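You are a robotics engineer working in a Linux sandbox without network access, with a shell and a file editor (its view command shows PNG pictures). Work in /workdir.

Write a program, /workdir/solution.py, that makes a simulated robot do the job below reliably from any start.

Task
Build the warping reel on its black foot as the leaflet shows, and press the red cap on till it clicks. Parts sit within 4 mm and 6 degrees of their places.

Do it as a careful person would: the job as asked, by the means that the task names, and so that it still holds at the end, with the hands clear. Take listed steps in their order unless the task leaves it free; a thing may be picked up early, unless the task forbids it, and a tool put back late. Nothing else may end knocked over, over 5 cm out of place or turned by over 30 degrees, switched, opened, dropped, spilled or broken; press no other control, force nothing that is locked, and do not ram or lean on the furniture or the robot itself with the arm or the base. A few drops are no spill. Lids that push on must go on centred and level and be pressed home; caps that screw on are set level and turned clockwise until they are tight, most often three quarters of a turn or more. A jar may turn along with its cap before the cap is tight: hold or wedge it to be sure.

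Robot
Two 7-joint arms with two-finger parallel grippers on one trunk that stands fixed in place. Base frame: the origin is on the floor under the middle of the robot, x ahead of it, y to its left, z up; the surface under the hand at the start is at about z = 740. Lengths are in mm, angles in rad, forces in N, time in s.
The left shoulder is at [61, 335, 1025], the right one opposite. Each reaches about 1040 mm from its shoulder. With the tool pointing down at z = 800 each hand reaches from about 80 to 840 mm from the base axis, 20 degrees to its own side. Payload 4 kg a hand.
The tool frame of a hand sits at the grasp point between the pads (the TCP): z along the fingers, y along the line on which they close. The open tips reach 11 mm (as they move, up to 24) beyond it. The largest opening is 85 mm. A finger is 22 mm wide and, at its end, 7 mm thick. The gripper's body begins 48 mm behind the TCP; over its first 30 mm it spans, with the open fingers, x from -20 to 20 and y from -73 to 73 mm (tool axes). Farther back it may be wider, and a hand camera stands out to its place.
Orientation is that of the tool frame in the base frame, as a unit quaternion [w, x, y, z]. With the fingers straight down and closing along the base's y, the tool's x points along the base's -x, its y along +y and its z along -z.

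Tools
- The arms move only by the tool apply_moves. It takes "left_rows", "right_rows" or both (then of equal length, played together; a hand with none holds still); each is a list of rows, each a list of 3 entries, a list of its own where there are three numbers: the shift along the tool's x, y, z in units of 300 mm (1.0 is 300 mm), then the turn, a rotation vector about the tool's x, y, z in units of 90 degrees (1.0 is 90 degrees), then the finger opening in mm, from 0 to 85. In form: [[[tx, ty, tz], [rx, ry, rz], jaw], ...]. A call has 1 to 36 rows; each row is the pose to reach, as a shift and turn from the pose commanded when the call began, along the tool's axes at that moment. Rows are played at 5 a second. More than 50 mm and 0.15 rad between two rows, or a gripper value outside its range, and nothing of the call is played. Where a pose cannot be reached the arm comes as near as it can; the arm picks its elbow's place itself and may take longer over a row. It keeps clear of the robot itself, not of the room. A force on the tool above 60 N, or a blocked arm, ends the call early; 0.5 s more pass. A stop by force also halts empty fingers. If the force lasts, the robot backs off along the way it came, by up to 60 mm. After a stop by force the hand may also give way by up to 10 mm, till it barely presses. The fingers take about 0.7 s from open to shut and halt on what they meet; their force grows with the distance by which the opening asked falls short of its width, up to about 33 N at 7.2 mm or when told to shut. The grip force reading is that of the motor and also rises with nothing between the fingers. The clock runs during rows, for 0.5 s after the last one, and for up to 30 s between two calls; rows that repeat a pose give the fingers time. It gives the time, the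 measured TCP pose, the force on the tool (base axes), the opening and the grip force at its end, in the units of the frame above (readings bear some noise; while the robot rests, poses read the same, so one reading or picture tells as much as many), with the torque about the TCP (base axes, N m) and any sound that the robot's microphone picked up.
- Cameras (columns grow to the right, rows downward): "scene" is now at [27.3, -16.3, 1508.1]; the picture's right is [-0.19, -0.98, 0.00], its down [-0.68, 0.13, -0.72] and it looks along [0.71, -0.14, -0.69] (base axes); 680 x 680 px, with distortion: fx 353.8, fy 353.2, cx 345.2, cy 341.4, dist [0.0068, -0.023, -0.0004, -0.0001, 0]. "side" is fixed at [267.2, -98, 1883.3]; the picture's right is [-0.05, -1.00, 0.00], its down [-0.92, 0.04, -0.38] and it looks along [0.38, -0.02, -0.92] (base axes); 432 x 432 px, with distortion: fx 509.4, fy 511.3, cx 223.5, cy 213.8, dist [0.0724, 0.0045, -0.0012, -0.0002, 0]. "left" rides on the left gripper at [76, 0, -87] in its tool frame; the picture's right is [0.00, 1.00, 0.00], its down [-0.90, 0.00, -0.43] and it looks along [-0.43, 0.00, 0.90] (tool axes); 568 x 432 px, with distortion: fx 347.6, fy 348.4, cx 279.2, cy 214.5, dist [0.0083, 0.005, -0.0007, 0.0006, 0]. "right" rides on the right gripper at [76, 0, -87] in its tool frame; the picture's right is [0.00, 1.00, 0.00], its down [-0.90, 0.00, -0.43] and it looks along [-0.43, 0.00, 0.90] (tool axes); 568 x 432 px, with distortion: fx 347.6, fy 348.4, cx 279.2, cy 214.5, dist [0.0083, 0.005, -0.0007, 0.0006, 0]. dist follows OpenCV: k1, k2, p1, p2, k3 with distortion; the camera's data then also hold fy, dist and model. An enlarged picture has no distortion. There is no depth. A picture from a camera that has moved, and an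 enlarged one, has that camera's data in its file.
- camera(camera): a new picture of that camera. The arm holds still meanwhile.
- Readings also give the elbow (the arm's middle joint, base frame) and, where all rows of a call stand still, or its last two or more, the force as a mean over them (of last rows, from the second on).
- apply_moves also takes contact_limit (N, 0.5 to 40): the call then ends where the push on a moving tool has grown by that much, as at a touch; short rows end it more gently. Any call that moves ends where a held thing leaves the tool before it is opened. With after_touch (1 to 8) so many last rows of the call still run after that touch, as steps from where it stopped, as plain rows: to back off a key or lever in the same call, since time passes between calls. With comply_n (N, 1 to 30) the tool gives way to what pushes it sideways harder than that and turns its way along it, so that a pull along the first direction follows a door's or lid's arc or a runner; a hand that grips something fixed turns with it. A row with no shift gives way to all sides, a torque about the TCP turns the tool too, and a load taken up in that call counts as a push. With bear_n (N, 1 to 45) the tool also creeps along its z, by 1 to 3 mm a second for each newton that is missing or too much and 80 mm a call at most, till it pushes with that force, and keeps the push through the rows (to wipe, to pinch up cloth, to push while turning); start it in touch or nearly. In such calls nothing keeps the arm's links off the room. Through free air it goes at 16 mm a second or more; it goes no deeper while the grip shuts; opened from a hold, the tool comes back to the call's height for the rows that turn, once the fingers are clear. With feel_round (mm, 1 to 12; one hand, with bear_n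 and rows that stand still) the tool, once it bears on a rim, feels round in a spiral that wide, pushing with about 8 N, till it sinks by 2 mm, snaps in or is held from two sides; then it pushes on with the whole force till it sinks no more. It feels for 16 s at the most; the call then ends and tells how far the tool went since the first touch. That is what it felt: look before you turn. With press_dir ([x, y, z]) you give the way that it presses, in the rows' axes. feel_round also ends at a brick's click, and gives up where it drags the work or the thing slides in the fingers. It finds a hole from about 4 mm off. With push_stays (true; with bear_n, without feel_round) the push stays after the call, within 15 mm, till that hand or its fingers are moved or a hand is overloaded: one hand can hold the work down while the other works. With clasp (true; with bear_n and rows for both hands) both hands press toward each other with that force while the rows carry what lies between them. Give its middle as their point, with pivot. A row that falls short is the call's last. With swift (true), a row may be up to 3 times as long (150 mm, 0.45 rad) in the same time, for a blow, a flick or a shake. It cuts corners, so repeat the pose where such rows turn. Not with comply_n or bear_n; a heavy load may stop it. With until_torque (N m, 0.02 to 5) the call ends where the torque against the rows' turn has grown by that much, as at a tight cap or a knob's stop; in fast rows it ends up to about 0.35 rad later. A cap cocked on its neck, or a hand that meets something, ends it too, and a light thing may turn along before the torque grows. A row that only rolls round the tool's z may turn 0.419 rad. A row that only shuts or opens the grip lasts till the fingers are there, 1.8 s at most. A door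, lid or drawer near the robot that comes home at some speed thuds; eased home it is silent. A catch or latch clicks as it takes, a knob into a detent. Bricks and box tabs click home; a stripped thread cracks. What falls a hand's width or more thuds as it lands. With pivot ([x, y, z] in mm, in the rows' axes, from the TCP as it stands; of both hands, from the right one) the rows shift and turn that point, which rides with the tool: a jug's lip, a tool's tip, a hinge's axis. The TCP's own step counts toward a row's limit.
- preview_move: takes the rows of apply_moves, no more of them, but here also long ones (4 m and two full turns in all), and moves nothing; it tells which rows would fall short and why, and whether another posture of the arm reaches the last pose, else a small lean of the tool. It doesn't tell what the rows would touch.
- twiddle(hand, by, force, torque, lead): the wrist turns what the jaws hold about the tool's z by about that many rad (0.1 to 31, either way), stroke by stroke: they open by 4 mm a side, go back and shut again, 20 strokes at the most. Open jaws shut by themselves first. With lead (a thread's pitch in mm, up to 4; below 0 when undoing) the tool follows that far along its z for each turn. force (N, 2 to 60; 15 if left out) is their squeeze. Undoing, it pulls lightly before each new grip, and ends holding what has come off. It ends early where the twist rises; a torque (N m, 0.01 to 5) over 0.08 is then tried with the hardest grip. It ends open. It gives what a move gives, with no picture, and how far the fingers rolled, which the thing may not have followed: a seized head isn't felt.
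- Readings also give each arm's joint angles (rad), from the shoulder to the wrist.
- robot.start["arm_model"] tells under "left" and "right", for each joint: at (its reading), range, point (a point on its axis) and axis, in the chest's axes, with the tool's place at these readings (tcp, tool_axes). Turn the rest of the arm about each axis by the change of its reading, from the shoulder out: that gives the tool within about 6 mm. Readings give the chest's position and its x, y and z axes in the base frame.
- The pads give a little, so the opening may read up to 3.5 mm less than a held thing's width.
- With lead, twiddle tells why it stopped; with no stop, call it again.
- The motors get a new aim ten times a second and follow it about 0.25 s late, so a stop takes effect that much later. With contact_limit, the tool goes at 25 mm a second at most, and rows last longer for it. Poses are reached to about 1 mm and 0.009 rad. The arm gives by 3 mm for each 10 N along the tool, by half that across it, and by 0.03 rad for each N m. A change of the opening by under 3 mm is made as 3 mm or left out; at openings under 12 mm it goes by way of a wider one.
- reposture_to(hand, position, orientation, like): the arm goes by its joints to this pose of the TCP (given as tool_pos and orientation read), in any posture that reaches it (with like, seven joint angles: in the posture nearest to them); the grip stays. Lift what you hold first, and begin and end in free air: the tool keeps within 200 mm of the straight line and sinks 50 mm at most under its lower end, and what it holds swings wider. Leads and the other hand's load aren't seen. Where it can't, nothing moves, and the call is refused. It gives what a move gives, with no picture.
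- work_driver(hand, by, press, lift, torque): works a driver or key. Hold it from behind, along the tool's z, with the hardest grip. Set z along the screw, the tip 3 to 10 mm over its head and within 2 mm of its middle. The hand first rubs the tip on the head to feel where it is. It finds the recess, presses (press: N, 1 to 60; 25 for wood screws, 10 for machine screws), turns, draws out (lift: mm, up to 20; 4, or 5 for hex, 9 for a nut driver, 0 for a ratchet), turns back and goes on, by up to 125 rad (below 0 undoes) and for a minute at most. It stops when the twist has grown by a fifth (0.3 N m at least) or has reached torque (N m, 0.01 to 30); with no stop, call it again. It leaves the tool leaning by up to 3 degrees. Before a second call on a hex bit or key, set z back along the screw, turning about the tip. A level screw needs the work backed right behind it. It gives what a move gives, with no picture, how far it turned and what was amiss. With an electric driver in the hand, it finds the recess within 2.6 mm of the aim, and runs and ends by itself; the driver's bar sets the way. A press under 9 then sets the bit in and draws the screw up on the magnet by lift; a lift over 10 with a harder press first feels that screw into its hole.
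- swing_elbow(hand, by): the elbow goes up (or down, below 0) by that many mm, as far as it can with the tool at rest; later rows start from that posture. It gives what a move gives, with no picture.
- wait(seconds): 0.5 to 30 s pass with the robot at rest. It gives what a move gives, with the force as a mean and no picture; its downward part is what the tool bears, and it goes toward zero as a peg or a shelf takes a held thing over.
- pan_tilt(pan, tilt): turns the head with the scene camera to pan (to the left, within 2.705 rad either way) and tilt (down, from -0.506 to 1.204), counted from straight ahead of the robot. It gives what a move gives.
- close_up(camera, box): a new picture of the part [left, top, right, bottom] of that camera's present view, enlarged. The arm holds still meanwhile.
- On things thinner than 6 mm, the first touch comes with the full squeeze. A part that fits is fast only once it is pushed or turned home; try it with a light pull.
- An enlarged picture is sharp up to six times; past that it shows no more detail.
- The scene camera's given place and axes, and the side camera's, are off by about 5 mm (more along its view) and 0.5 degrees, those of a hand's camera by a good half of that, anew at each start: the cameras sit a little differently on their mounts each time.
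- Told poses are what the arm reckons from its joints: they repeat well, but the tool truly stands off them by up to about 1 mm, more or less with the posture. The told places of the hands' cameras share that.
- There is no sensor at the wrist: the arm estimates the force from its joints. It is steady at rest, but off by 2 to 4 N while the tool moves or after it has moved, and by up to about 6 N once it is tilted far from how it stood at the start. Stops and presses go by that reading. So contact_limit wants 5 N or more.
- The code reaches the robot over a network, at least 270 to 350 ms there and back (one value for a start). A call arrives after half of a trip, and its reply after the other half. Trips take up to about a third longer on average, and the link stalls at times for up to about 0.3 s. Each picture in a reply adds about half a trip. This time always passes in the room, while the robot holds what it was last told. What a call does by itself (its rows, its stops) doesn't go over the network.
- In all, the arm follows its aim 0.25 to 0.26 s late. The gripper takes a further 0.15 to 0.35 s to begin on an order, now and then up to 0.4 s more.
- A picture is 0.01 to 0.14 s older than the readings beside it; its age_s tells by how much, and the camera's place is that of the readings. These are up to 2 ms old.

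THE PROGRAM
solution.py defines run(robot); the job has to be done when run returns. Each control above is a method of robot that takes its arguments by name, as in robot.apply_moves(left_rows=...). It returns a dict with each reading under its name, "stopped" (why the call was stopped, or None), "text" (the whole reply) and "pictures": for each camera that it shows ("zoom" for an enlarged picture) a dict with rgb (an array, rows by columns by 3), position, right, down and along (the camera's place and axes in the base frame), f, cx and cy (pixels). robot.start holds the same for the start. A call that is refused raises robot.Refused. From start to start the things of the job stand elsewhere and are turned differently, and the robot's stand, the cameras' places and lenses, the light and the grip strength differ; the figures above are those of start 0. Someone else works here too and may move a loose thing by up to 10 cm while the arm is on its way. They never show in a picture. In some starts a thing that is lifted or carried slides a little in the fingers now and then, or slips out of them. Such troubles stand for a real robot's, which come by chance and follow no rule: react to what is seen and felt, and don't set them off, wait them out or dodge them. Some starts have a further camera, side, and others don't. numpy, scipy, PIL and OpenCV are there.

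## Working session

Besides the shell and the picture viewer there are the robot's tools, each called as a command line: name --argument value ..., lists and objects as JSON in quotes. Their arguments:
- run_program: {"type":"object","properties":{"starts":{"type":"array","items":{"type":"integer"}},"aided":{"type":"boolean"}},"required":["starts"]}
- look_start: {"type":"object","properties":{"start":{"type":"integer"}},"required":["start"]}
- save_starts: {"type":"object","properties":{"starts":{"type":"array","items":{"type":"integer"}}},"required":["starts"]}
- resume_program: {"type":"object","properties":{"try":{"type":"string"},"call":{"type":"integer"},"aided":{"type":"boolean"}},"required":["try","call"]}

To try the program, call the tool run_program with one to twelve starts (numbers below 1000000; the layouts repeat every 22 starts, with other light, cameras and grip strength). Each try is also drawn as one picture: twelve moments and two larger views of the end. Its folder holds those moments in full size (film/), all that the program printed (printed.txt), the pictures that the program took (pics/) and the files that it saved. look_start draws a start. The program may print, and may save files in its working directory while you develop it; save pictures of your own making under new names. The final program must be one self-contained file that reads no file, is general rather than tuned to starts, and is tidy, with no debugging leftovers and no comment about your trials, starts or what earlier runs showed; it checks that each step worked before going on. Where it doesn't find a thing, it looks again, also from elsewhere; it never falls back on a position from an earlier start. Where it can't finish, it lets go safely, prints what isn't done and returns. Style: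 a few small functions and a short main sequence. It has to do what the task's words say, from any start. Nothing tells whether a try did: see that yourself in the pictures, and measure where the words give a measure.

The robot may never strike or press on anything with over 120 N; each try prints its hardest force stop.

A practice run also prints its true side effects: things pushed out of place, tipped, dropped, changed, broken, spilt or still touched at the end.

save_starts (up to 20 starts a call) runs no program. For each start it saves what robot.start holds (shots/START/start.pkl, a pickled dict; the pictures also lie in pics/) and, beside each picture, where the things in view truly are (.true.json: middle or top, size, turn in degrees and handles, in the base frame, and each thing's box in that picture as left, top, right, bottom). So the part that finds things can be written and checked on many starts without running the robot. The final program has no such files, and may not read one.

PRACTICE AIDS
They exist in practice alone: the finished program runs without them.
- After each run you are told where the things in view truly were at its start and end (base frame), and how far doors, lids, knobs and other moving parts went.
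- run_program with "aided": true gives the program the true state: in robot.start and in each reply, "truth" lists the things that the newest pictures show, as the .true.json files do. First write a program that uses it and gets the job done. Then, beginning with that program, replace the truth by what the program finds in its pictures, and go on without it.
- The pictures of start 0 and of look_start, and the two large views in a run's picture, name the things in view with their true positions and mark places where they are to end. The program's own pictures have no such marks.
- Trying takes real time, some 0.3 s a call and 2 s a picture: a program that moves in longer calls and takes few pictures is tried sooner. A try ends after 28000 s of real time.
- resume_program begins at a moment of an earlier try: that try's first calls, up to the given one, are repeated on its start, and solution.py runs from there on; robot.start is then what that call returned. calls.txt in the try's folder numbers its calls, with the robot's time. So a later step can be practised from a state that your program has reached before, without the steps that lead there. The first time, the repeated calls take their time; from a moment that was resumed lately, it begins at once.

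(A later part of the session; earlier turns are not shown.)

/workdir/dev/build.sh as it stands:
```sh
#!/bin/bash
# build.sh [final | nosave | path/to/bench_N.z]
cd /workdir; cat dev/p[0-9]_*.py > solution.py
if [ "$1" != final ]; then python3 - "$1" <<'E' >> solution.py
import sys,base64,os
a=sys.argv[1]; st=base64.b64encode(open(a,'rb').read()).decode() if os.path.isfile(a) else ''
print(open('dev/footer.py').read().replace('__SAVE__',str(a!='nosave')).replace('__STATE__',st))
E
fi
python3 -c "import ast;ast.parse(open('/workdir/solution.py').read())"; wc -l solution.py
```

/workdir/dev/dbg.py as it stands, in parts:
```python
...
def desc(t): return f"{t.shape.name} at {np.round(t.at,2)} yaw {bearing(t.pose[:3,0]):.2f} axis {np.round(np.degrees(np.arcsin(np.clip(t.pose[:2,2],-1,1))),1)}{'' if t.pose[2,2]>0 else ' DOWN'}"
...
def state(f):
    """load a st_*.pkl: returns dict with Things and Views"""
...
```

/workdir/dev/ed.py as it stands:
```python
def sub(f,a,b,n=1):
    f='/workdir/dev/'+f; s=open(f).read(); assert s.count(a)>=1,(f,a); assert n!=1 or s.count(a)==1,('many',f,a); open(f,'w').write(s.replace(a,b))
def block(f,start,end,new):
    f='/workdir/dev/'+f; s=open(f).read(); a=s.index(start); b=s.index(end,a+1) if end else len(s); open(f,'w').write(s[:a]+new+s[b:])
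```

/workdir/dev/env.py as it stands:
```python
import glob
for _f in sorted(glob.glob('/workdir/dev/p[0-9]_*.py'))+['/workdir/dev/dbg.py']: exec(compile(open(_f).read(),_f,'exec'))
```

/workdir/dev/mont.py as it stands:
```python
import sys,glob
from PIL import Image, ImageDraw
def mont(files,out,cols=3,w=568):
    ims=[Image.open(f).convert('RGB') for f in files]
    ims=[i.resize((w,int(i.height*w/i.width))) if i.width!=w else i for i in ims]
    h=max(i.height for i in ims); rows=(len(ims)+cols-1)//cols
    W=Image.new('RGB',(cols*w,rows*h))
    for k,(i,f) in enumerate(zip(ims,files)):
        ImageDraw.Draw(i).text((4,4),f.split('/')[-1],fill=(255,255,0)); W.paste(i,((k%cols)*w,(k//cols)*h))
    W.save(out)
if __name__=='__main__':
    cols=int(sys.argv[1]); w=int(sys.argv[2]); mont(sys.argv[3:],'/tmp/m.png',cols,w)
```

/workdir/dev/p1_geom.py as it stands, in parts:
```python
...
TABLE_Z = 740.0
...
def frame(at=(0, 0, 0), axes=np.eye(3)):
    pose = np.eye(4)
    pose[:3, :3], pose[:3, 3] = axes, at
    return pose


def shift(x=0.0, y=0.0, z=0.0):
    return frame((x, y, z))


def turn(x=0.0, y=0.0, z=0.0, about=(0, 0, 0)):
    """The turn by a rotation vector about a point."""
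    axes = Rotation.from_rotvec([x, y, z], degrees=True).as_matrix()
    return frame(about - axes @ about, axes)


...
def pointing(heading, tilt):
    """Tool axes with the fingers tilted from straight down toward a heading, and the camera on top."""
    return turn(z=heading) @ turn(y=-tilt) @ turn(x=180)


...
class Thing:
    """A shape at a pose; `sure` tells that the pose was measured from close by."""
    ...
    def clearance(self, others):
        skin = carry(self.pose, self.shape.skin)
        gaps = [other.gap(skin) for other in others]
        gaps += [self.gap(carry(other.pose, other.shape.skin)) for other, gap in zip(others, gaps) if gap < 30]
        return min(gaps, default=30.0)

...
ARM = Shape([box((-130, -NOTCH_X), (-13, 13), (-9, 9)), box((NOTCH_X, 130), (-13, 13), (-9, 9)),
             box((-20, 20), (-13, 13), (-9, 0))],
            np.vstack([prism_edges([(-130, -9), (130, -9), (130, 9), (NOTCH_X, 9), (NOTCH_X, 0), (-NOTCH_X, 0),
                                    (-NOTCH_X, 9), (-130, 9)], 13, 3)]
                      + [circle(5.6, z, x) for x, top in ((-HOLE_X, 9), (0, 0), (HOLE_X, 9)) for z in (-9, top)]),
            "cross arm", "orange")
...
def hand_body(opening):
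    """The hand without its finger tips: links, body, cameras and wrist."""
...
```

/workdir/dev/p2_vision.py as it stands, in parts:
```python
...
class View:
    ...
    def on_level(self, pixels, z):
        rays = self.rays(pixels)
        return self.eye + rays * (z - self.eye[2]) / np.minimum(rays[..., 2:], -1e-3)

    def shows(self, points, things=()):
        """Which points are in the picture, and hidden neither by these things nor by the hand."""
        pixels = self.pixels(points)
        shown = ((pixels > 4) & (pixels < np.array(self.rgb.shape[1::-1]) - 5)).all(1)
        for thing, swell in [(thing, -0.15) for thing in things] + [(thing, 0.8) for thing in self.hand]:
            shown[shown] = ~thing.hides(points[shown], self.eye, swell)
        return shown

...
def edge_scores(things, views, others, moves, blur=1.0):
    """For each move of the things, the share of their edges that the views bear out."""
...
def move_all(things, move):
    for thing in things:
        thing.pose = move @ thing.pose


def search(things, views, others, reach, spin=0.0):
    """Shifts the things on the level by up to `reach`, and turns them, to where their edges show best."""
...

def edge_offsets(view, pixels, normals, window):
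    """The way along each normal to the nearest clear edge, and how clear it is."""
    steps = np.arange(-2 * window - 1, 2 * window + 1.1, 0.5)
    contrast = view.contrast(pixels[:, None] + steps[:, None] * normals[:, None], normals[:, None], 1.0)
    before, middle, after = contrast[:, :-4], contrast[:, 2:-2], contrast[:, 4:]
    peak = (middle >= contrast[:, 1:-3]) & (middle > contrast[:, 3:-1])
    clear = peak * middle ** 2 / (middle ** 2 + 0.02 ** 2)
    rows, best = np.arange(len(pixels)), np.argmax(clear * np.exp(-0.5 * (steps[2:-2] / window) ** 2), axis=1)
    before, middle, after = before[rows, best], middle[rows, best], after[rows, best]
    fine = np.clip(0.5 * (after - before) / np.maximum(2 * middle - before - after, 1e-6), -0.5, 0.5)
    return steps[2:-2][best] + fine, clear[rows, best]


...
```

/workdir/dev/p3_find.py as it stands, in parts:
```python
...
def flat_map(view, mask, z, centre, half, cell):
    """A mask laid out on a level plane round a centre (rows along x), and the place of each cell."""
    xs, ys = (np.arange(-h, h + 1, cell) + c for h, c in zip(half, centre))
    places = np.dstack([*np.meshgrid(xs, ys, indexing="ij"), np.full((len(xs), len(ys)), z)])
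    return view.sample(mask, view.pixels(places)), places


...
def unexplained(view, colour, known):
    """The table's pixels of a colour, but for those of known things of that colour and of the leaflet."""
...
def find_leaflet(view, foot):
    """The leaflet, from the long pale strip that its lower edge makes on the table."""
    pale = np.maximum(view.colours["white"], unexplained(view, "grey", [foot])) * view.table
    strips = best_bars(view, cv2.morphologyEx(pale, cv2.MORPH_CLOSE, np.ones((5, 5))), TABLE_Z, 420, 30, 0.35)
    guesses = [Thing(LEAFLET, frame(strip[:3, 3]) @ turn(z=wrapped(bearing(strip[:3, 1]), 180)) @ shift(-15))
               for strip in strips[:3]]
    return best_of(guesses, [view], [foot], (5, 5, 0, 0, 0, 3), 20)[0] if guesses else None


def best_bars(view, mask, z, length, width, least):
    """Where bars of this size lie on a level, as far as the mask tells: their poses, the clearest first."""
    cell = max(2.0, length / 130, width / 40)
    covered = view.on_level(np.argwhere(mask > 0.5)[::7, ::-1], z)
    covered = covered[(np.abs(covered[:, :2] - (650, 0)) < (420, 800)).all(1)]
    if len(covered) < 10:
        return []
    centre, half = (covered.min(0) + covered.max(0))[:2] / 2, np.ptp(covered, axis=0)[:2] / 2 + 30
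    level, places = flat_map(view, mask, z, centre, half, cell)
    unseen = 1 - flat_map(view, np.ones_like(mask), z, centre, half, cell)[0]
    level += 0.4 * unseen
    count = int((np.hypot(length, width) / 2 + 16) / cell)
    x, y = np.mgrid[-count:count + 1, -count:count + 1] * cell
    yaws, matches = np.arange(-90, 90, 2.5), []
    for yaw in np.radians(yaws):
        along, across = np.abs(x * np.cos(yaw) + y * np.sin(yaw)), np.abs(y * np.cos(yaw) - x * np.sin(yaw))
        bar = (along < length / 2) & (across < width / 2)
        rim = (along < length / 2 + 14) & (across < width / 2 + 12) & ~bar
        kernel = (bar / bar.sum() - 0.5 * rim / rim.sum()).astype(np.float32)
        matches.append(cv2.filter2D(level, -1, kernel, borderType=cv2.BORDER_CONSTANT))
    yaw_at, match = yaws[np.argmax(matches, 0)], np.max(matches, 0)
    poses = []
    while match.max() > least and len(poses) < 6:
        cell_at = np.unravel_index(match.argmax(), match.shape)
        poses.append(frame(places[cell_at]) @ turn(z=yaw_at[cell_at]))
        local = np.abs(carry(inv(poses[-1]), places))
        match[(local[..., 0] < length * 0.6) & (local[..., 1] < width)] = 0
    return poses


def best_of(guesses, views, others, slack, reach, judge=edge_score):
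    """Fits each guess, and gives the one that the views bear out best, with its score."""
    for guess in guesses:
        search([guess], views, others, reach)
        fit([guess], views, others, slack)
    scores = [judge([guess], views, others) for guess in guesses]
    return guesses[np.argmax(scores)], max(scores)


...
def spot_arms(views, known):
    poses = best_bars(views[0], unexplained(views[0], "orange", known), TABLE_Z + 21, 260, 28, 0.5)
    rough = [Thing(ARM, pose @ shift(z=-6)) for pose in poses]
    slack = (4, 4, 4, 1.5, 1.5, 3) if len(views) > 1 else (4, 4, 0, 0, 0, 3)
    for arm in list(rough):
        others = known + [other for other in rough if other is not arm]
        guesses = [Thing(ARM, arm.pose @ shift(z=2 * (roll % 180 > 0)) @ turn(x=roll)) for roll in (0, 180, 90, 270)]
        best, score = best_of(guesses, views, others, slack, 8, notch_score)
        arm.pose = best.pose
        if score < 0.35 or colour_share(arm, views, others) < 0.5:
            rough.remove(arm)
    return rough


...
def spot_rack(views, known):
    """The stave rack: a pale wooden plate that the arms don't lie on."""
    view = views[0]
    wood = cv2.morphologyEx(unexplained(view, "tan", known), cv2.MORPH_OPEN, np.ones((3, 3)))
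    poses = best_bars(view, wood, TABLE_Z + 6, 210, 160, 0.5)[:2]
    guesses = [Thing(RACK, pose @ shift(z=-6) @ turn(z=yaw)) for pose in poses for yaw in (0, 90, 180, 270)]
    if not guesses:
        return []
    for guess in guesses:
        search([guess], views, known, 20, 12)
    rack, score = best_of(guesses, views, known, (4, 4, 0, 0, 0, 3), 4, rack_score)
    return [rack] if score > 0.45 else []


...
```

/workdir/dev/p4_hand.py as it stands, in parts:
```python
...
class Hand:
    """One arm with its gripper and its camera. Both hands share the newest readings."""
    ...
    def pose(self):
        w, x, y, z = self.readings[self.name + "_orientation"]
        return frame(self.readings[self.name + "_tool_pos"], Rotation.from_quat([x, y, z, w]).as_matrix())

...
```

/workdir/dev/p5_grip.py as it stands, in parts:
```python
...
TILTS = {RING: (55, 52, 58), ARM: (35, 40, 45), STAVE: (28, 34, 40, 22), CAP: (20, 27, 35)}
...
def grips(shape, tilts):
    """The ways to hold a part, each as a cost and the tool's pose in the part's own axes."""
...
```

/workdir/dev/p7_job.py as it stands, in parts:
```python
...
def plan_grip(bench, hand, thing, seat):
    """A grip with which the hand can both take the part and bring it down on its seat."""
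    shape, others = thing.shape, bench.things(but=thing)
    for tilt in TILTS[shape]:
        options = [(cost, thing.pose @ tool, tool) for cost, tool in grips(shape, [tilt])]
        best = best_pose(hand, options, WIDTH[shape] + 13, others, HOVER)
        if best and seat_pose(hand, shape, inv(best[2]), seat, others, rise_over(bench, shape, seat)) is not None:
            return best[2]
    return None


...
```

```bash
cd /workdir/runs/007_start0 && cat printed.txt | sed -n 28,45p; python3 ../../dev/mont.py 1 1136 ov_069_seat.jpg ov_094_scan.jpg ov_112_seat.jpg
```

```text
[82s #36]    fit calibrate foot [692.0, -137.9, 738.8] yaw 0.0 lean [-0.3, 0.1] 0.81
[87s #39]    fit calibrate foot [693.1, -137.1, 736.0] yaw 0.0 lean [0.0, 0.0] 0.72
[87s #39]    fit calibrate foot [693.0, -137.3, 736.8] yaw 0.0 lean [-0.5, 0.4] 0.72
[87s #39] calib right [ 0.61 -3.47 -1.74] [-0.38 -0.15  0.04] foot [692.7, -137.0, 740.0] yaw 0.0 lean [0.0, 0.0]
[94s #44] scan 2 ['stave']
[94s #44]       stave [709.1, -390.0, 823.0] yaw -0.0 lean [-0.2, 0.2] True 0.68
[94s #44]       stave [709.0, -329.9, 823.0] yaw -0.0 lean [-0.1, 0.0] True 0.67
[94s #44]       stave [766.3, -390.6, 822.9] yaw -0.0 lean [0.5, 0.6] True 0.69
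[94s #44]       stave [767.0, -330.3, 823.0] yaw -0.0 lean [-0.2, 0.4] True 0.65
[94s #44]       rack [698.8, -360.1, 740.0] yaw -0.0 lean [0.0, 0.0] False 0.74
[98s #45] SAVED 0 built
[108s #52] scan 2 ['bearing ring']
[108s #52]       bearing ring [622.7, -356.1, 748.6] yaw -0.1 lean [-0.0, -0.6] True 0.92
[108s #52] TAKE bearing ring [622.7, -356.1, 748.6] yaw -0.1 lean [-0.0, -0.6] at [614.7, -356.3, 765.7] head -0 tilt 55
[112s #54]    fit take bearing ring [623.3, -356.3, 748.9] yaw -0.1 lean [0.0, -0.4] 0.94
[128s #64] took right 52.5 at [615.1, -357.1, 811.3] head 0 tilt 55 [0.4, 0.967, 0.689, 2.349, 0.377, -1.126, -0.623]
[133s #69] held bearing ring [637.9, -150.9, 959.0] yaw 15.0 lean [-0.8, 0.1] moved [ 0.3  0.1 -0.3] [-0.1 -0.7  0. ] 0.94
[133s #69]    fit follow_reel foot [693.4, -136.5, 740.0] yaw -0.0 lean [-0.0, 0.0] 0.64
```

View /tmp/m.png

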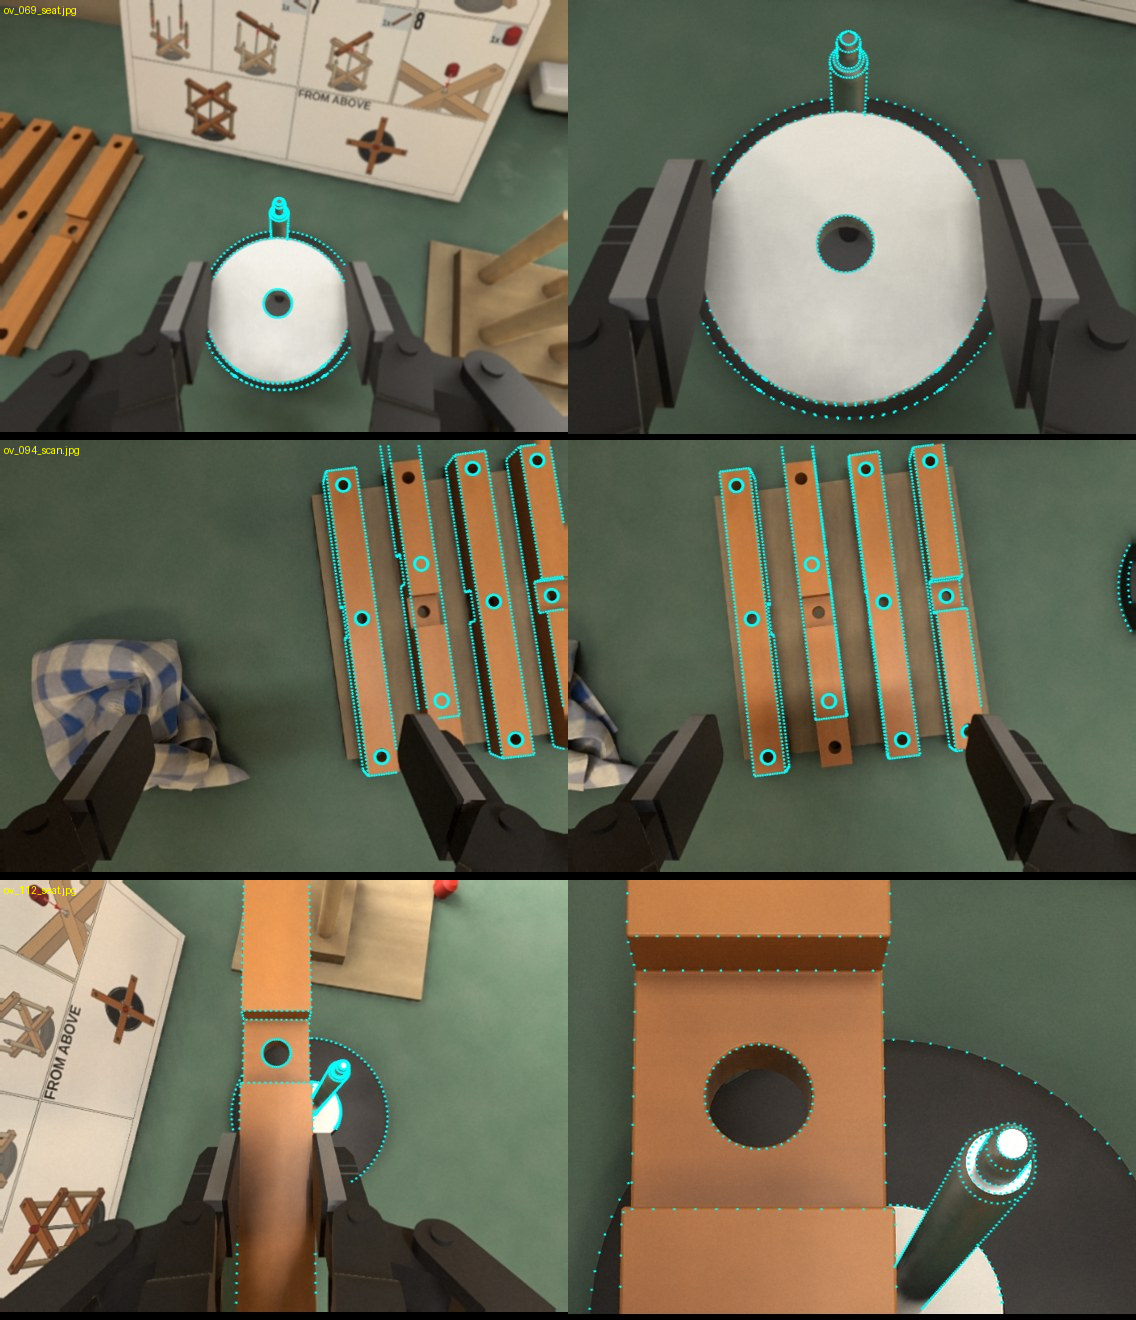

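```bash
cd /workdir/dev && python3 - <<'EOF'
exec(open('/workdir/dev/ed.py').read())
block('p3_find.py','def best_bars(','    count = int((np.hypot','''def best_bars(views, masks, z, length, width, least):
    """Where bars of this size lie on a level, as far as the views' masks tell: their poses, the clearest first."""
    cell = max(2.0, length / 130, width / 40)
    covered = np.vstack([view.on_level(np.argwhere(mask > 0.5)[::7, ::-1], z) for view, mask in zip(views, masks)])
    covered = covered[(np.abs(covered[:, :2] - (650, 0)) < (420, 800)).all(1)]
    if len(covered) < 10:
        return []
    centre, half = (covered.min(0) + covered.max(0))[:2] / 2, np.ptp(covered, axis=0)[:2] / 2 + 30
    votes, voters = 0.004, 0.01
    for view, mask in zip(views, masks):
        flat, places = flat_map(view, mask, z, centre, half, cell)
        seen = view.shows(places.reshape(-1, 3)).reshape(flat.shape)
        votes, voters = votes + flat * seen, voters + seen
    level = (votes / voters).astype(np.float32)
''')
sub('p3_find.py','best_bars(view, cv2.morphologyEx(pale, cv2.MORPH_CLOSE, np.ones((5, 5))), TABLE_Z','best_bars([view], [cv2.morphologyEx(pale, cv2.MORPH_CLOSE, np.ones((5, 5)))], TABLE_Z')
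sub('p3_find.py','best_bars(views[0], unexplained(views[0], "orange", known), TABLE_Z','best_bars(views, [unexplained(view, "orange", known) for view in views], TABLE_Z')
sub('p3_find.py','''    view = views[0]
    wood = cv2.morphologyEx(unexplained(view, "tan", known), cv2.MORPH_OPEN, np.ones((3, 3)))
    poses = best_bars(view, wood,''','''    wood = [cv2.morphologyEx(unexplained(view, "tan", known), cv2.MORPH_OPEN, np.ones((3, 3))) for view in views]
    poses = best_bars(views, wood,''')
sub('p7_job.py','''    for tilt in TILTS[shape]:
        options = [(cost, thing.pose @ tool, tool) for cost, tool in grips(shape, [tilt])]''','''    way_up = turn(x=180 * (shape is ARM and thing.pose[2, 2] < 0))
    for tilt in TILTS[shape]:
        options = [(cost, thing.pose @ way_up @ tool, way_up @ tool) for cost, tool in grips(shape, [tilt])]''')
EOF
cat > /tmp/t5.py <<'EOF'
exec(open('/workdir/dev/env.py').read())
import time
for f in ('007_start0/st_094','007_start0/st_009'):
    d=state(f'/workdir/runs/{f}_scan.pkl'); V=d['views']; K=d['fixed']; t=time.time()
    for a in spot_arms(V,K): print(desc(a))
    print(time.time()-t)
EOF
python3 /tmp/t5.py; cd ..; grep -n wait runs/007_start0/calls.txt; dev/build.sh runs/007_start0/bench_127.z
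```

```text
cross arm at [710.49 156.59 753.61] yaw 0.88 axis [-0.3 -1.7] DOWN
cross arm at [709.32 212.97 754.05] yaw 0.91 axis [ 0.3 -0.4]
cross arm at [708.6  268.85 753.69] yaw 0.94 axis [-0.3  0.3] DOWN
cross arm at [748.8  105.38 756.63] yaw -2.08 axis [ -2.1 -87.6]
2.9881956577301025
cross arm at [702.24 149.24 755.  ] yaw 0.42 axis [-0. -0.] DOWN
cross arm at [703.06  94.37 755.  ] yaw 0.49 axis [ 0. -0.]
cross arm at [701.69 204.32 755.  ] yaw 0.38 axis [0. 0.]
cross arm at [700.65 259.52 755.  ] yaw 0.26 axis [-0. -0.] DOWN
1.4151012897491455
45:45 97.8 s wait
84:84 161.9 s wait
127:127 239.7 s wait
1396 solution.py
```

```bash
cd /workdir/dev && python3 - <<'EOF'
exec(open('/workdir/dev/ed.py').read())
sub('p2_vision.py','''def edge_offsets(''','''def slide(thing, views, others, direction, reach):
    """Shifts a long thing along its length to where its edges show best."""
    moves = [frame(direction * way) for way in np.arange(-reach, reach + 1, 1.0)]
    move_all([thing], moves[np.argmax(edge_scores([thing], views, others, moves))])


def edge_offsets(''')
sub('p3_find.py','''        best, score = best_of(guesses, views, others, slack, 8, notch_score)
''','''        for guess in guesses:
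            search([guess], views, others, 8, 2)
            slide(guess, views, others, guess.pose[:3, 0], 60)
        best, score = best_of(guesses, views, others, slack, 2, notch_score)
''')
EOF
python3 /tmp/t5.py; cd ..; dev/build.sh runs/007_start0/bench_127.z
```

```text
cross arm at [710.48 156.59 753.6 ] yaw 0.88 axis [-0.3 -1.7] DOWN
cross arm at [709.31 212.98 754.05] yaw 0.91 axis [ 0.3 -0.4]
cross arm at [708.6  268.85 753.69] yaw 0.94 axis [-0.3  0.3] DOWN
cross arm at [710.92 101.4  754.64] yaw 0.81 axis [0.5 0.5]
4.131956338882446
cross arm at [702.05 149.3  755.  ] yaw 0.43 axis [-0. -0.] DOWN
cross arm at [702.95  94.38 755.  ] yaw 0.49 axis [ 0. -0.]
cross arm at [701.7  204.33 755.  ] yaw 0.39 axis [0. 0.]
cross arm at [700.64 259.56 755.  ] yaw 0.29 axis [-0.  0.] DOWN
1.5991973876953125
1405 solution.py
```

resume_program --try "007_start0" --call 127 --aided true

```text
start 0: the program ran to its end; ended at 576 s after 199 calls; force stops 0; side effects: none; picture: runs/008_start0/film.png
truly, at the start (base frame, mm): reel foot middle [694.0, -137.0, 841.0], turned -45.0 degrees; cross arm middle [712.0, 102.0, 755.0], turned 1.0 degrees; cross arm middle [711.0, 158.0, 755.0], turned 1.0 degrees; cross arm middle [710.0, 214.0, 755.0], turned 1.0 degrees; cross arm middle [709.0, 270.0, 755.0], turned 1.0 degrees; reel stave middle [710.0, -330.0, 824.0], turned -90.0 degrees; reel stave middle [710.0, -390.0, 824.0], turned -90.0 degrees; reel stave middle [768.0, -330.0, 824.0], turned -90.0 degrees; reel stave middle [768.0, -390.0, 824.0], turned -90.0 degrees; white bearing ring middle [624.0, -357.0, 750.0], turned 104.0 degrees; red end cap middle [585.0, -419.0, 752.0], turned -33.0 degrees; arm board middle [710.0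, 186.0, 743.0], turned -89.0 degrees
truly, at the end (base frame, mm): reel foot middle [694.0, -137.0, 841.0], turned -45.0 degrees; cross arm middle [694.0, -138.0, 783.0], turned -79.0 degrees; cross arm middle [695.0, -137.0, 783.0], turned 11.0 degrees; cross arm middle [694.0, -137.0, 921.0], turned -79.0 degrees; cross arm middle [700.0, 40.0, 749.0], turned 7.0 degrees; reel stave middle [716.0, -251.0, 852.0], turned -90.0 degrees; reel stave middle [673.0, -25.0, 852.0], turned -60.0 degrees; reel stave middle [808.0, -116.0, 852.0], turned -61.0 degrees; reel stave middle [582.0, -158.0, 852.0], turned -75.0 degrees; white bearing ring middle [694.0, -137.0, 770.0], turned 119.0 degrees; red end cap middle [585.0, -418.0, 752.0], turned -33.0 degrees; blue towel middle [640.0, 467.0, 766.0], its own corners [[584.0, 380.0, 749.0], [617.0, 435.0, 741.0], [675.0, 550.0, 741.0], [580.0, 430.0, 754.0]], 16% lying open
#296] scan 2 ['cross arm']
[520s #296]       cross arm [698.6, 39.8, 749.2] yaw 6.6 lean [-0.4, -0.8] DOWN True 0.88
[520s #296]       cross arm [709.2, 213.0, 753.8] yaw 0.9 lean [0.3, -0.5] True 0.81
[520s #296] TAKE cross arm [709.2, 213.0, 753.8] yaw 0.9 lean [0.3, -0.5] at [655.9, 212.0, 772.1] head 1 tilt 35
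[528s #300]    fit take cross arm [709.8, 213.2, 753.5] yaw 1.0 lean [0.3, -0.4] 0.87
[538s #306] took left 26.1 at [656.3, 212.6, 816.9] head 1 tilt 35 [0.499, 0.733, 0.325, 1.901, 0.436, -0.052, -0.775]
[546s #311] held cross arm [720.5, -132.7, 959.6] yaw -79.9 lean [0.4, -3.3] moved [ 0.4 -0.7 -4.3] [3.  0.5 0. ] 0.86
[546s #311]    fit follow_reel foot [694.3, -138.3, 740.0] yaw 0.0 lean [0.0, -0.0] 0.8
[546s #311]    fit follow_reel cross arm [694.3, -138.3, 783.0] yaw -79.3 lean [0.0, -0.0] 0.76
[546s #311]    fit follow_reel cross arm [694.4, -138.3, 783.0] yaw 10.6 lean [-0.0, 0.0] DOWN 0.74
[546s #311]    fit measure_seat x [694.3, -138.3, 740.0] yaw 0.0 lean [0.0, 0.0] 0.69
[546s #311] seat [ 694.3 -138.3  921. ] at [710.9, -79.8, 981.5] head -80 tilt 35 [0.141, 1.096, -0.892, 0.649, 0.319, 1.166, 0.852]
[555s #317] over: off [ 0.2  0.  38. ]
[561s #319] lowered: left -0.9 off [ 0.1  0.2 -0.9] [-2.9, 0.9, -1.2]
[564s #322]    fit check_seated cross arm [694.4, -138.8, 919.7] yaw -79.5 lean [-0.0, -0.1] 0.84
[566s #323] SAVED 8 built
[566s #323] TAKE cross arm [698.6, 39.8, 749.2] yaw 6.6 lean [-0.4, -0.8] DOWN at [645.7, 33.9, 767.6] head 7 tilt 35
[566s #323] took left 38.0 at [680.4, -64.7, 963.7] head -80 tilt 38 [-0.007, 1.042, -0.96, 0.977, 0.311, 0.935, 0.831]
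no free way for the left hand
[566s #323] TAKE cross arm [698.6, 39.8, 749.2] yaw 6.6 lean [-0.4, -0.8] DOWN at [645.7, 33.9, 767.6] head 7 tilt 35
[566s #323] took left 38.0 at [680.4, -64.7, 963.7] head -80 tilt 38 [-0.007, 1.042, -0.96, 0.977, 0.311, 0.935, 0.831]
no free way for the left hand
[566s #323] TAKE cross arm [698.6, 39.8, 749.2] yaw 6.6 lean [-0.4, -0.8] DOWN at [645.7, 33.9, 767.6] head 7 tilt 35
[566s #323] took left 38.0 at [680.4, -64.7, 963.7] head -80 tilt 38 [-0.007, 1.042, -0.96, 0.977, 0.311, 0.935, 0.831]
no free way for the left hand
[566s #323] TAKE cross arm [698.6, 39.8, 749.2] yaw 6.6 lean [-0.4, -0.8] DOWN at [645.7, 33.9, 767.6] head 7 tilt 35
[566s #323] took left 38.0 at [680.4, -64.7, 963.7] head -80 tilt 38 [-0.007, 1.042, -0.96, 0.977, 0.311, 0.935, 0.831]
no free way for the left hand
not done: cross arm
[576s #326] END wall 854 cpu 20
```

```bash
cd /workdir/runs/008_start0; cut -c1-190 printed.txt; ls | grep -v pkl
```

```text
[240s #127] TAKE cross arm [708.6, 268.8, 753.7] yaw 0.9 lean [-0.3, 0.3] DOWN at [655.3, 267.9, 772.0] head 1 tilt 35
[248s #131]    fit take cross arm [709.1, 269.1, 753.5] yaw 0.9 lean [-0.3, 0.3] DOWN 0.91
[260s #138] took left 26.1 at [656.1, 268.5, 816.9] head 1 tilt 34 [0.346, 0.712, 0.283, 1.932, 0.73, -0.099, -0.951]
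[261s #140]    stopped: stopped in row 11 (left hand): the held thing left the tool; the commanded pose is now the measured one
[261s #140]    SOUND thud
the left hand was held up on its way
[264s #140] TAKE cross arm [710.5, 156.6, 753.6] yaw 0.9 lean [-0.3, -1.7] DOWN at [657.2, 156.3, 771.9] head 1 tilt 35
[270s #144]    fit take cross arm [710.8, 156.8, 753.4] yaw 1.0 lean [-0.3, -1.7] DOWN 0.91
[285s #154] took left 26.1 at [657.6, 156.9, 816.4] head 1 tilt 34 [0.581, 0.754, 0.307, 1.833, 0.518, 0.016, -0.962]
[290s #159] held cross arm [689.4, -109.7, 964.5] yaw 10.5 lean [-0.3, 0.2] DOWN moved [ 0.5 -0.5 -0.6] [0.2 0.2 0.6] 0.91
[290s #159]    fit follow_reel foot [694.4, -137.5, 740.0] yaw -0.0 lean [0.0, 0.0] 0.79
[290s #159]    fit follow_reel cross arm [694.4, -137.5, 783.0] yaw -79.8 lean [-0.0, -0.0] 0.86
[290s #159]    fit measure_seat x [694.5, -137.5, 740.0] yaw 0.0 lean [0.0, 0.0] 0.72
[290s #159] seat [ 694.5 -137.5  783. ] at [636.5, -118.5, 983.4] head 10 tilt 35 [0.958, 0.859, 0.222, 0.918, 0.387, 1.072, -1.15]
[297s #163] over: off [-1.000e-01  3.000e-01  1.756e+02]
[312s #168] lowered: left -0.1 off [ 0.2 -0.1 -0.1] [0.9, 1.8, -1.5]
[315s #171]    fit check_seated cross arm [694.6, -137.5, 781.3] yaw 10.3 lean [0.6, 0.2] DOWN 0.89
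[317s #172] SAVED 3 built
[317s #172] TAKE stave [709.0, -329.9, 823.0] yaw -0.0 lean [-0.1, 0.0] at [706.0, -329.9, 872.3] head -0 tilt 28
[333s #178]    fit take stave [708.8, -329.9, 822.9] yaw -0.0 lean [-0.0, 0.1] 0.72
[350s #188] took right 18.0 at [706.0, -330.1, 917.5] head -0 tilt 28 [-0.126, 0.625, -0.199, 1.557, 0.264, 0.489, -0.216]
[355s #194] held stave [693.1, -252.1, 882.6] yaw -0.0 lean [0.1, -0.0] moved [ 0.1 -0.1  0.2] [0.1 0.1 0. ] 0.76
[355s #194]    fit follow_reel foot [693.0, -137.4, 740.0] yaw -0.0 lean [0.0, 0.0] 0.75
[355s #194]    fit follow_reel cross arm [693.1, -137.4, 783.0] yaw -79.9 lean [-0.0, -0.0] 0.79
[355s #194]    fit follow_reel cross arm [693.2, -137.4, 783.0] yaw 9.9 lean [-0.0, 0.0] DOWN 0.82
[355s #194]    fit measure_seat x [713.2, -250.2, 782.8] yaw -79.8 lean [-0.0, 0.0] 0.75
[355s #194] seat [ 713.2 -250.2  852. ] at [689.9, -251.9, 931.2] head -0 tilt 28 [0.079, 0.581, -0.127, 1.578, 0.307, 0.522, -0.403]
[361s #197] over: off [ 0.1  0.3 25.2]
[364s #198] lowered: left -0.5 off [-0.6 -0.  -0.5] [0.2, 0.0, 0.5]
[368s #201]    fit check_seated stave [714.4, -250.6, 850.6] yaw 0.0 lean [0.4, -0.1] 0.76
[369s #202] SAVED 4 built
[369s #202] TAKE stave [709.1, -390.0, 823.0] yaw -0.0 lean [-0.2, 0.2] at [706.1, -389.8, 872.3] head -0 tilt 28
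[374s #206]    fit take stave [708.8, -390.0, 823.0] yaw -0.0 lean [0.1, 0.1] 0.75
[389s #215] took right 18.0 at [705.6, -390.0, 917.2] head 0 tilt 28 [-0.272, 0.639, -0.248, 1.539, 0.209, 0.501, -0.049]
[398s #221] held stave [653.8, -34.6, 883.1] yaw 29.9 lean [0.3, 0.1] moved [-0.   0.8  0.5] [0.1 0.1 0. ] 0.75
[398s #221]    fit follow_reel foot [692.8, -137.3, 740.0] yaw 0.0 lean [-0.0, -0.0] 0.8
[398s #221]    fit follow_reel cross arm [692.9, -137.4, 783.0] yaw -79.3 lean [-0.0, -0.0] 0.81
[398s #221]    fit follow_reel cross arm [693.0, -137.3, 783.0] yaw 10.7 lean [-0.0, -0.0] DOWN 0.82
[398s #221]    fit measure_seat x [671.5, -24.2, 782.9] yaw 100.7 lean [-0.0, -0.0] 0.76
[398s #221] seat [671.5 -24.2 852. ] at [650.9, -37.0, 931.3] head 30 tilt 28 [0.222, 0.661, -0.374, 1.47, 0.372, 0.583, -0.206]
[407s #227] over: off [-0.  -1.  24.3]
[412s #229] lowered: left -0.7 off [-0.  -0.3 -0.7] [0.3, 0.5, 0.1]
[415s #232]    fit check_seated stave [671.1, -26.0, 850.8] yaw 30.0 lean [0.2, 0.7] 0.79
[417s #233] SAVED 5 built
[417s #233] TAKE stave [767.0, -330.3, 823.0] yaw -0.0 lean [-0.2, 0.4] at [764.0, -330.0, 872.3] head -0 tilt 28
[424s #237]    fit take stave [767.1, -329.9, 822.9] yaw -0.0 lean [-0.0, 0.1] 0.73
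[436s #243] took right 18.0 at [763.9, -329.9, 917.6] head -0 tilt 28 [-0.127, 0.747, -0.229, 1.319, 0.269, 0.611, -0.188]
[442s #249] held stave [785.9, -122.1, 883.2] yaw 14.8 lean [-0.2, -0.2] moved [-0.3  0.4  1.1] [ 0.2 -0.2 -0. ] 0.7
[442s #249]    fit follow_reel foot [692.8, -137.3, 740.0] yaw -0.0 lean [0.0, 0.0] 0.69
[442s #249]    fit follow_reel cross arm [692.9, -137.3, 783.0] yaw -77.6 lean [-0.0, -0.0] 0.62
[442s #249]    fit follow_reel cross arm [693.0, -137.3, 783.0] yaw 10.3 lean [-0.0, -0.0] DOWN 0.77
[442s #249]    fit measure_seat x [806.7, -116.7, 783.0] yaw 10.3 lean [0.0, 0.0] 0.72
[442s #249] seat [ 806.7 -116.7  852. ] at [783.1, -123.3, 932.2] head 15 tilt 28 [0.154, 0.852, -0.283, 1.068, 0.323, 0.77, -0.213]
[448s #253] over: off [-0.1  0.  24.9]
[452s #254] lowered: left -1.0 off [ 0.1  0.8 -1. ] [0.7, -1.3, 1.8]
[455s #257]    fit check_seated stave [807.4, -115.8, 849.9] yaw 15.0 lean [0.7, 0.1] 0.78
[457s #258] SAVED 6 built
[457s #258] TAKE stave [766.3, -390.6, 822.9] yaw -0.0 lean [0.5, 0.6] at [763.9, -390.0, 872.2] head -0 tilt 27
[462s #262]    fit take stave [766.8, -389.8, 822.9] yaw -0.0 lean [0.1, 0.1] 0.75
[474s #268] took right 18.0 at [763.4, -390.0, 917.5] head 0 tilt 28 [-0.253, 0.756, -0.271, 1.314, 0.244, 0.607, -0.066]
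[481s #274] held stave [557.6, -163.7, 882.8] yaw 14.9 lean [0.3, -0.1] moved [ 0.2 -0.   0. ] [0.  0.1 0. ] 0.71
[481s #274]    fit follow_reel foot [692.6, -137.3, 740.0] yaw 0.0 lean [-0.0, -0.0] 0.77
[481s #274]    fit follow_reel cross arm [692.6, -137.3, 783.0] yaw -79.6 lean [-0.0, -0.0] 0.7
[481s #274]    fit follow_reel cross arm [692.7, -137.3, 783.0] yaw 10.5 lean [-0.0, 0.0] DOWN 0.75
[481s #274]    fit measure_seat x [580.3, -158.1, 782.9] yaw -169.5 lean [0.0, 0.0] 0.79
[481s #274] seat [ 580.3 -158.1  852. ] at [554.6, -164.5, 932.4] head 15 tilt 28 [0.152, 0.37, -0.25, 1.958, 0.401, 0.36, -0.445]
[490s #280] over: off [ 0.6  0.5 25.7]
[494s #281] lowered: left -0.9 off [ 0.1  0.1 -0.9] [-0.5, -1.0, -0.9]
[497s #284]    fit check_seated stave [580.3, -157.9, 851.1] yaw 15.0 lean [0.3, -0.0] 0.81
[499s #285] SAVED 7 built
[506s #289] scan 1 ['cross arm', 'stave', 'bearing ring', 'cap']
[506s #289]       cap [582.3, -415.9, 751.0] yaw 0.0 lean [0.0, 0.0] False 0.73
[506s #289]       cross arm [707.9, 209.2, 755.0] yaw 0.4 lean [0.0, 0.0] False 0.8
[506s #289]       cross arm [695.1, 37.9, 755.0] yaw 6.2 lean [-0.0, -0.0] DOWN False 0.82
[506s #289]       rack [696.8, -358.4, 740.0] yaw -0.2 lean [0.0, -0.0] False 0.84
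[520s #296] scan 2 ['cross arm']
[520s #296]       cross arm [698.6, 39.8, 749.2] yaw 6.6 lean [-0.4, -0.8] DOWN True 0.88
[520s #296]       cross arm [709.2, 213.0, 753.8] yaw 0.9 lean [0.3, -0.5] True 0.81
[520s #296] TAKE cross arm [709.2, 213.0, 753.8] yaw 0.9 lean [0.3, -0.5] at [655.9, 212.0, 772.1] head 1 tilt 35
[528s #300]    fit take cross arm [709.8, 213.2, 753.5] yaw 1.0 lean [0.3, -0.4] 0.87
[538s #306] took left 26.1 at [656.3, 212.6, 816.9] head 1 tilt 35 [0.499, 0.733, 0.325, 1.901, 0.436, -0.052, -0.775]
[546s #311] held cross arm [720.5, -132.7, 959.6] yaw -79.9 lean [0.4, -3.3] moved [ 0.4 -0.7 -4.3] [3.  0.5 0. ] 0.86
[546s #311]    fit follow_reel foot [694.3, -138.3, 740.0] yaw 0.0 lean [0.0, -0.0] 0.8
[546s #311]    fit follow_reel cross arm [694.3, -138.3, 783.0] yaw -79.3 lean [0.0, -0.0] 0.76
[546s #311]    fit follow_reel cross arm [694.4, -138.3, 783.0] yaw 10.6 lean [-0.0, 0.0] DOWN 0.74
[546s #311]    fit measure_seat x [694.3, -138.3, 740.0] yaw 0.0 lean [0.0, 0.0] 0.69
[546s #311] seat [ 694.3 -138.3  921. ] at [710.9, -79.8, 981.5] head -80 tilt 35 [0.141, 1.096, -0.892, 0.649, 0.319, 1.166, 0.852]
[555s #317] over: off [ 0.2  0.  38. ]
[561s #319] lowered: left -0.9 off [ 0.1  0.2 -0.9] [-2.9, 0.9, -1.2]
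[564s #322]    fit check_seated cross arm [694.4, -138.8, 919.7] yaw -79.5 lean [-0.0, -0.1] 0.84
[566s #323] SAVED 8 built
[566s #323] TAKE cross arm [698.6, 39.8, 749.2] yaw 6.6 lean [-0.4, -0.8] DOWN at [645.7, 33.9, 767.6] head 7 tilt 35
[566s #323] took left 38.0 at [680.4, -64.7, 963.7] head -80 tilt 38 [-0.007, 1.042, -0.96, 0.977, 0.311, 0.935, 0.831]
no free way for the left hand
[566s #323] TAKE cross arm [698.6, 39.8, 749.2] yaw 6.6 lean [-0.4, -0.8] DOWN at [645.7, 33.9, 767.6] head 7 tilt 35
[566s #323] took left 38.0 at [680.4, -64.7, 963.7] head -80 tilt 38 [-0.007, 1.042, -0.96, 0.977, 0.311, 0.935, 0.831]
no free way for the left hand
[566s #323] TAKE cross arm [698.6, 39.8, 749.2] yaw 6.6 lean [-0.4, -0.8] DOWN at [645.7, 33.9, 767.6] head 7 tilt 35
[566s #323] took left 38.0 at [680.4, -64.7, 963.7] head -80 tilt 38 [-0.007, 1.042, -0.96, 0.977, 0.311, 0.935, 0.831]
no free way for the left hand
[566s #323] TAKE cross arm [698.6, 39.8, 749.2] yaw 6.6 lean [-0.4, -0.8] DOWN at [645.7, 33.9, 767.6] head 7 tilt 35
[566s #323] took left 38.0 at [680.4, -64.7, 963.7] head -80 tilt 38 [-0.007, 1.042, -0.96, 0.977, 0.311, 0.935, 0.831]
no free way for the left hand
not done: cross arm
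[576s #326] END wall 854 cpu 20
bench_172.z
bench_202.z
bench_233.z
bench_258.z
bench_285.z
bench_323.z
calls.txt
film
film.png
ov_131_take.jpg
ov_144_take.jpg
ov_159_seat.jpg
ov_171_check_seated.jpg
ov_178_take.jpg
ov_194_seat.jpg
ov_201_check_seated.jpg
ov_206_take.jpg
ov_221_seat.jpg
ov_232_check_seated.jpg
ov_237_take.jpg
ov_249_seat.jpg
ov_257_check_seated.jpg
ov_262_take.jpg
ov_274_seat.jpg
ov_284_check_seated.jpg
ov_289_scan.jpg
ov_296_scan.jpg
ov_300_take.jpg
ov_311_seat.jpg
ov_322_check_seated.jpg
pics
printed.txt
solution.py
```

View /workdir/runs/008_start0/film.png

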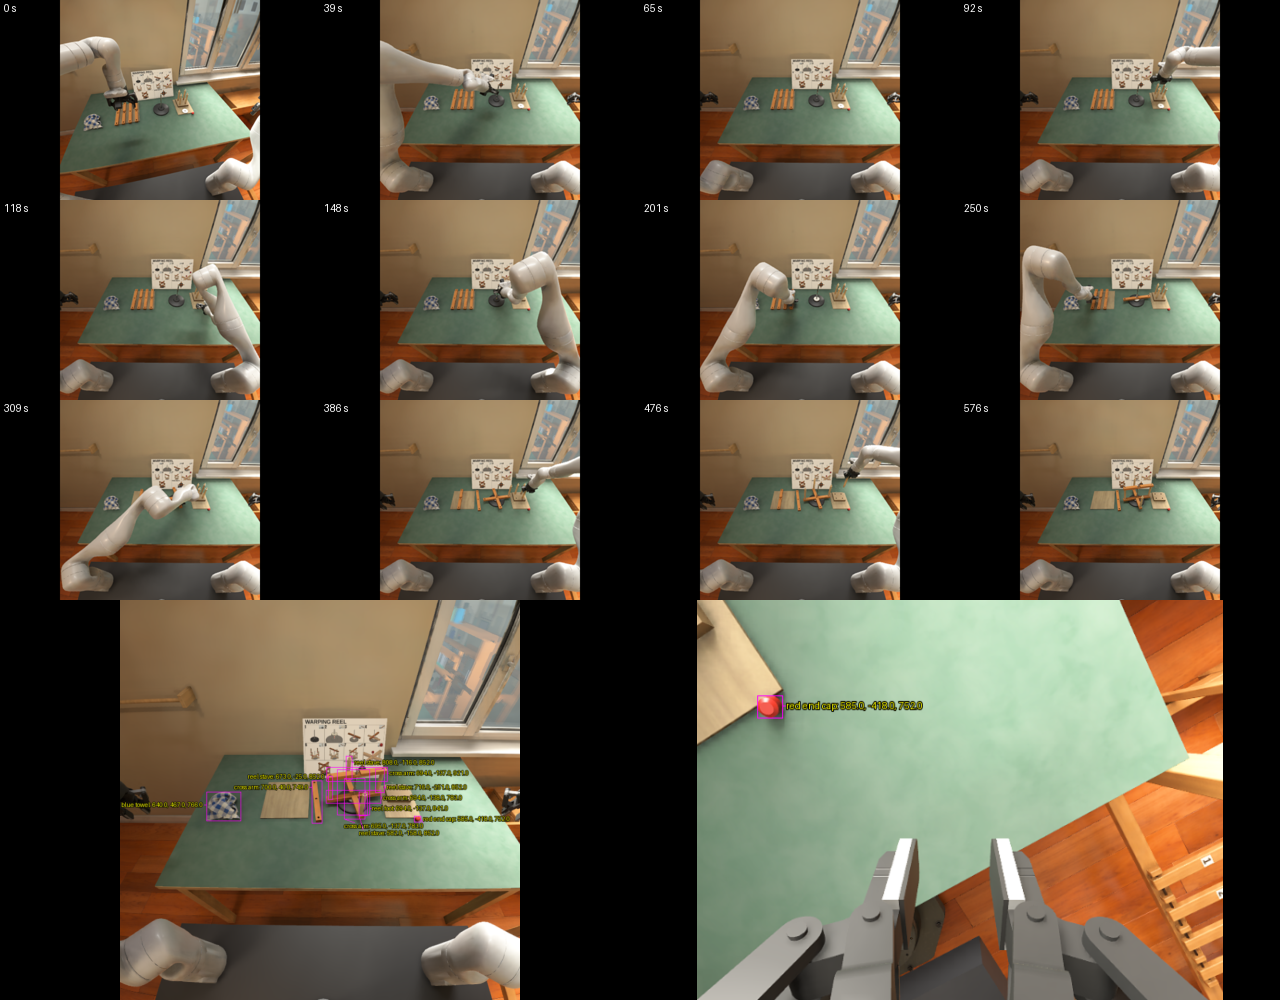

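```bash
cd /workdir
cat > /tmp/t7.py <<'EOF'
exec(open('/workdir/dev/env.py').read())
import zlib,time
D=pickle.loads(zlib.decompress(open('/workdir/runs/008_start0/bench_323.z','rb').read()))
for k in ('left','right'):
    m=D['start']['arm_model'][k]
    for key,v in m.items(): print(k,key,np.round(np.array(v),2).tolist())
print(D['start'].keys())
T=lambda t:Thing(globals()[t[0]],t[1])
things=[T(D['foot']),T(D['leaflet']),T(D['rack'])]+[T(t) for t in D['built']+D['loose']]
class R: start=D['start']
h=Hand(R,'left',dict(D['start']))
for p in (D['hands']['left'][0],h.rest,shift(645,34,810)@pointing(7,35)):
    t=time.time()
    for _ in range(20): c=h.clearance(p,things,39)
    print(c,(time.time()-t)/20)
print([ (t.shape.name,len(t.shape.skin)) for t in things], len(hand_body(39).skin))
EOF
python3 /tmp/t7.py; cd runs/008_start0;  python3 ../../dev/mont.py 2 900 ov_178_take.jpg ov_194_seat.jpg ov_201_check_seated.jpg ov_249_seat.jpg ov_289_scan.jpg ov_311_seat.jpg
```

```text
left at [0.22, 0.36, -0.44, 1.33, 0.15, 1.49, 2.49]
left range [[-3.05, 3.05], [-2.2, 2.2], [-3.05, 3.05], [0.03, 2.53], [-3.05, 3.05], [-2.04, 2.04], [-3.05, 3.05]]
left point [[60.0, 330.0, -128.4], [61.2, 335.2, 0.0], [134.1, 325.1, 197.2], [201.9, 303.8, 395.3], [363.2, 172.7, 378.7], [447.0, 108.5, 369.8], [446.7, 108.4, 202.3]]
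left axis [[0.0, 0.0, -1.0], [0.22, 0.97, 0.0], [0.34, -0.08, 0.94], [0.59, 0.79, -0.15], [0.79, -0.6, -0.08], [0.61, 0.8, -0.0], [-0.0, 0.0, -1.0]]Traceback (most recent call last):
    return bound(*args, **kwds)
numpy._core._exceptions._UFuncOutputCastingError: Cannot cast ufunc 'multiply' output from dtype('float64') to dtype('bool') with casting rule 'same_kind'

During handling of the above exception, another exception occurred:

Traceback (most recent call last):
  File "/tmp/t7.py", line 6, in <module>
    for key,v in m.items(): print(k,key,np.round(np.array(v),2).tolist())
                                        ~~~~~~~~^^^^^^^^^^^^^^^
numpy._core._exceptions._UFuncOutputCastingError: Cannot cast ufunc 'multiply' output from dtype('float64') to dtype('bool') with casting rule 'same_kind'
```

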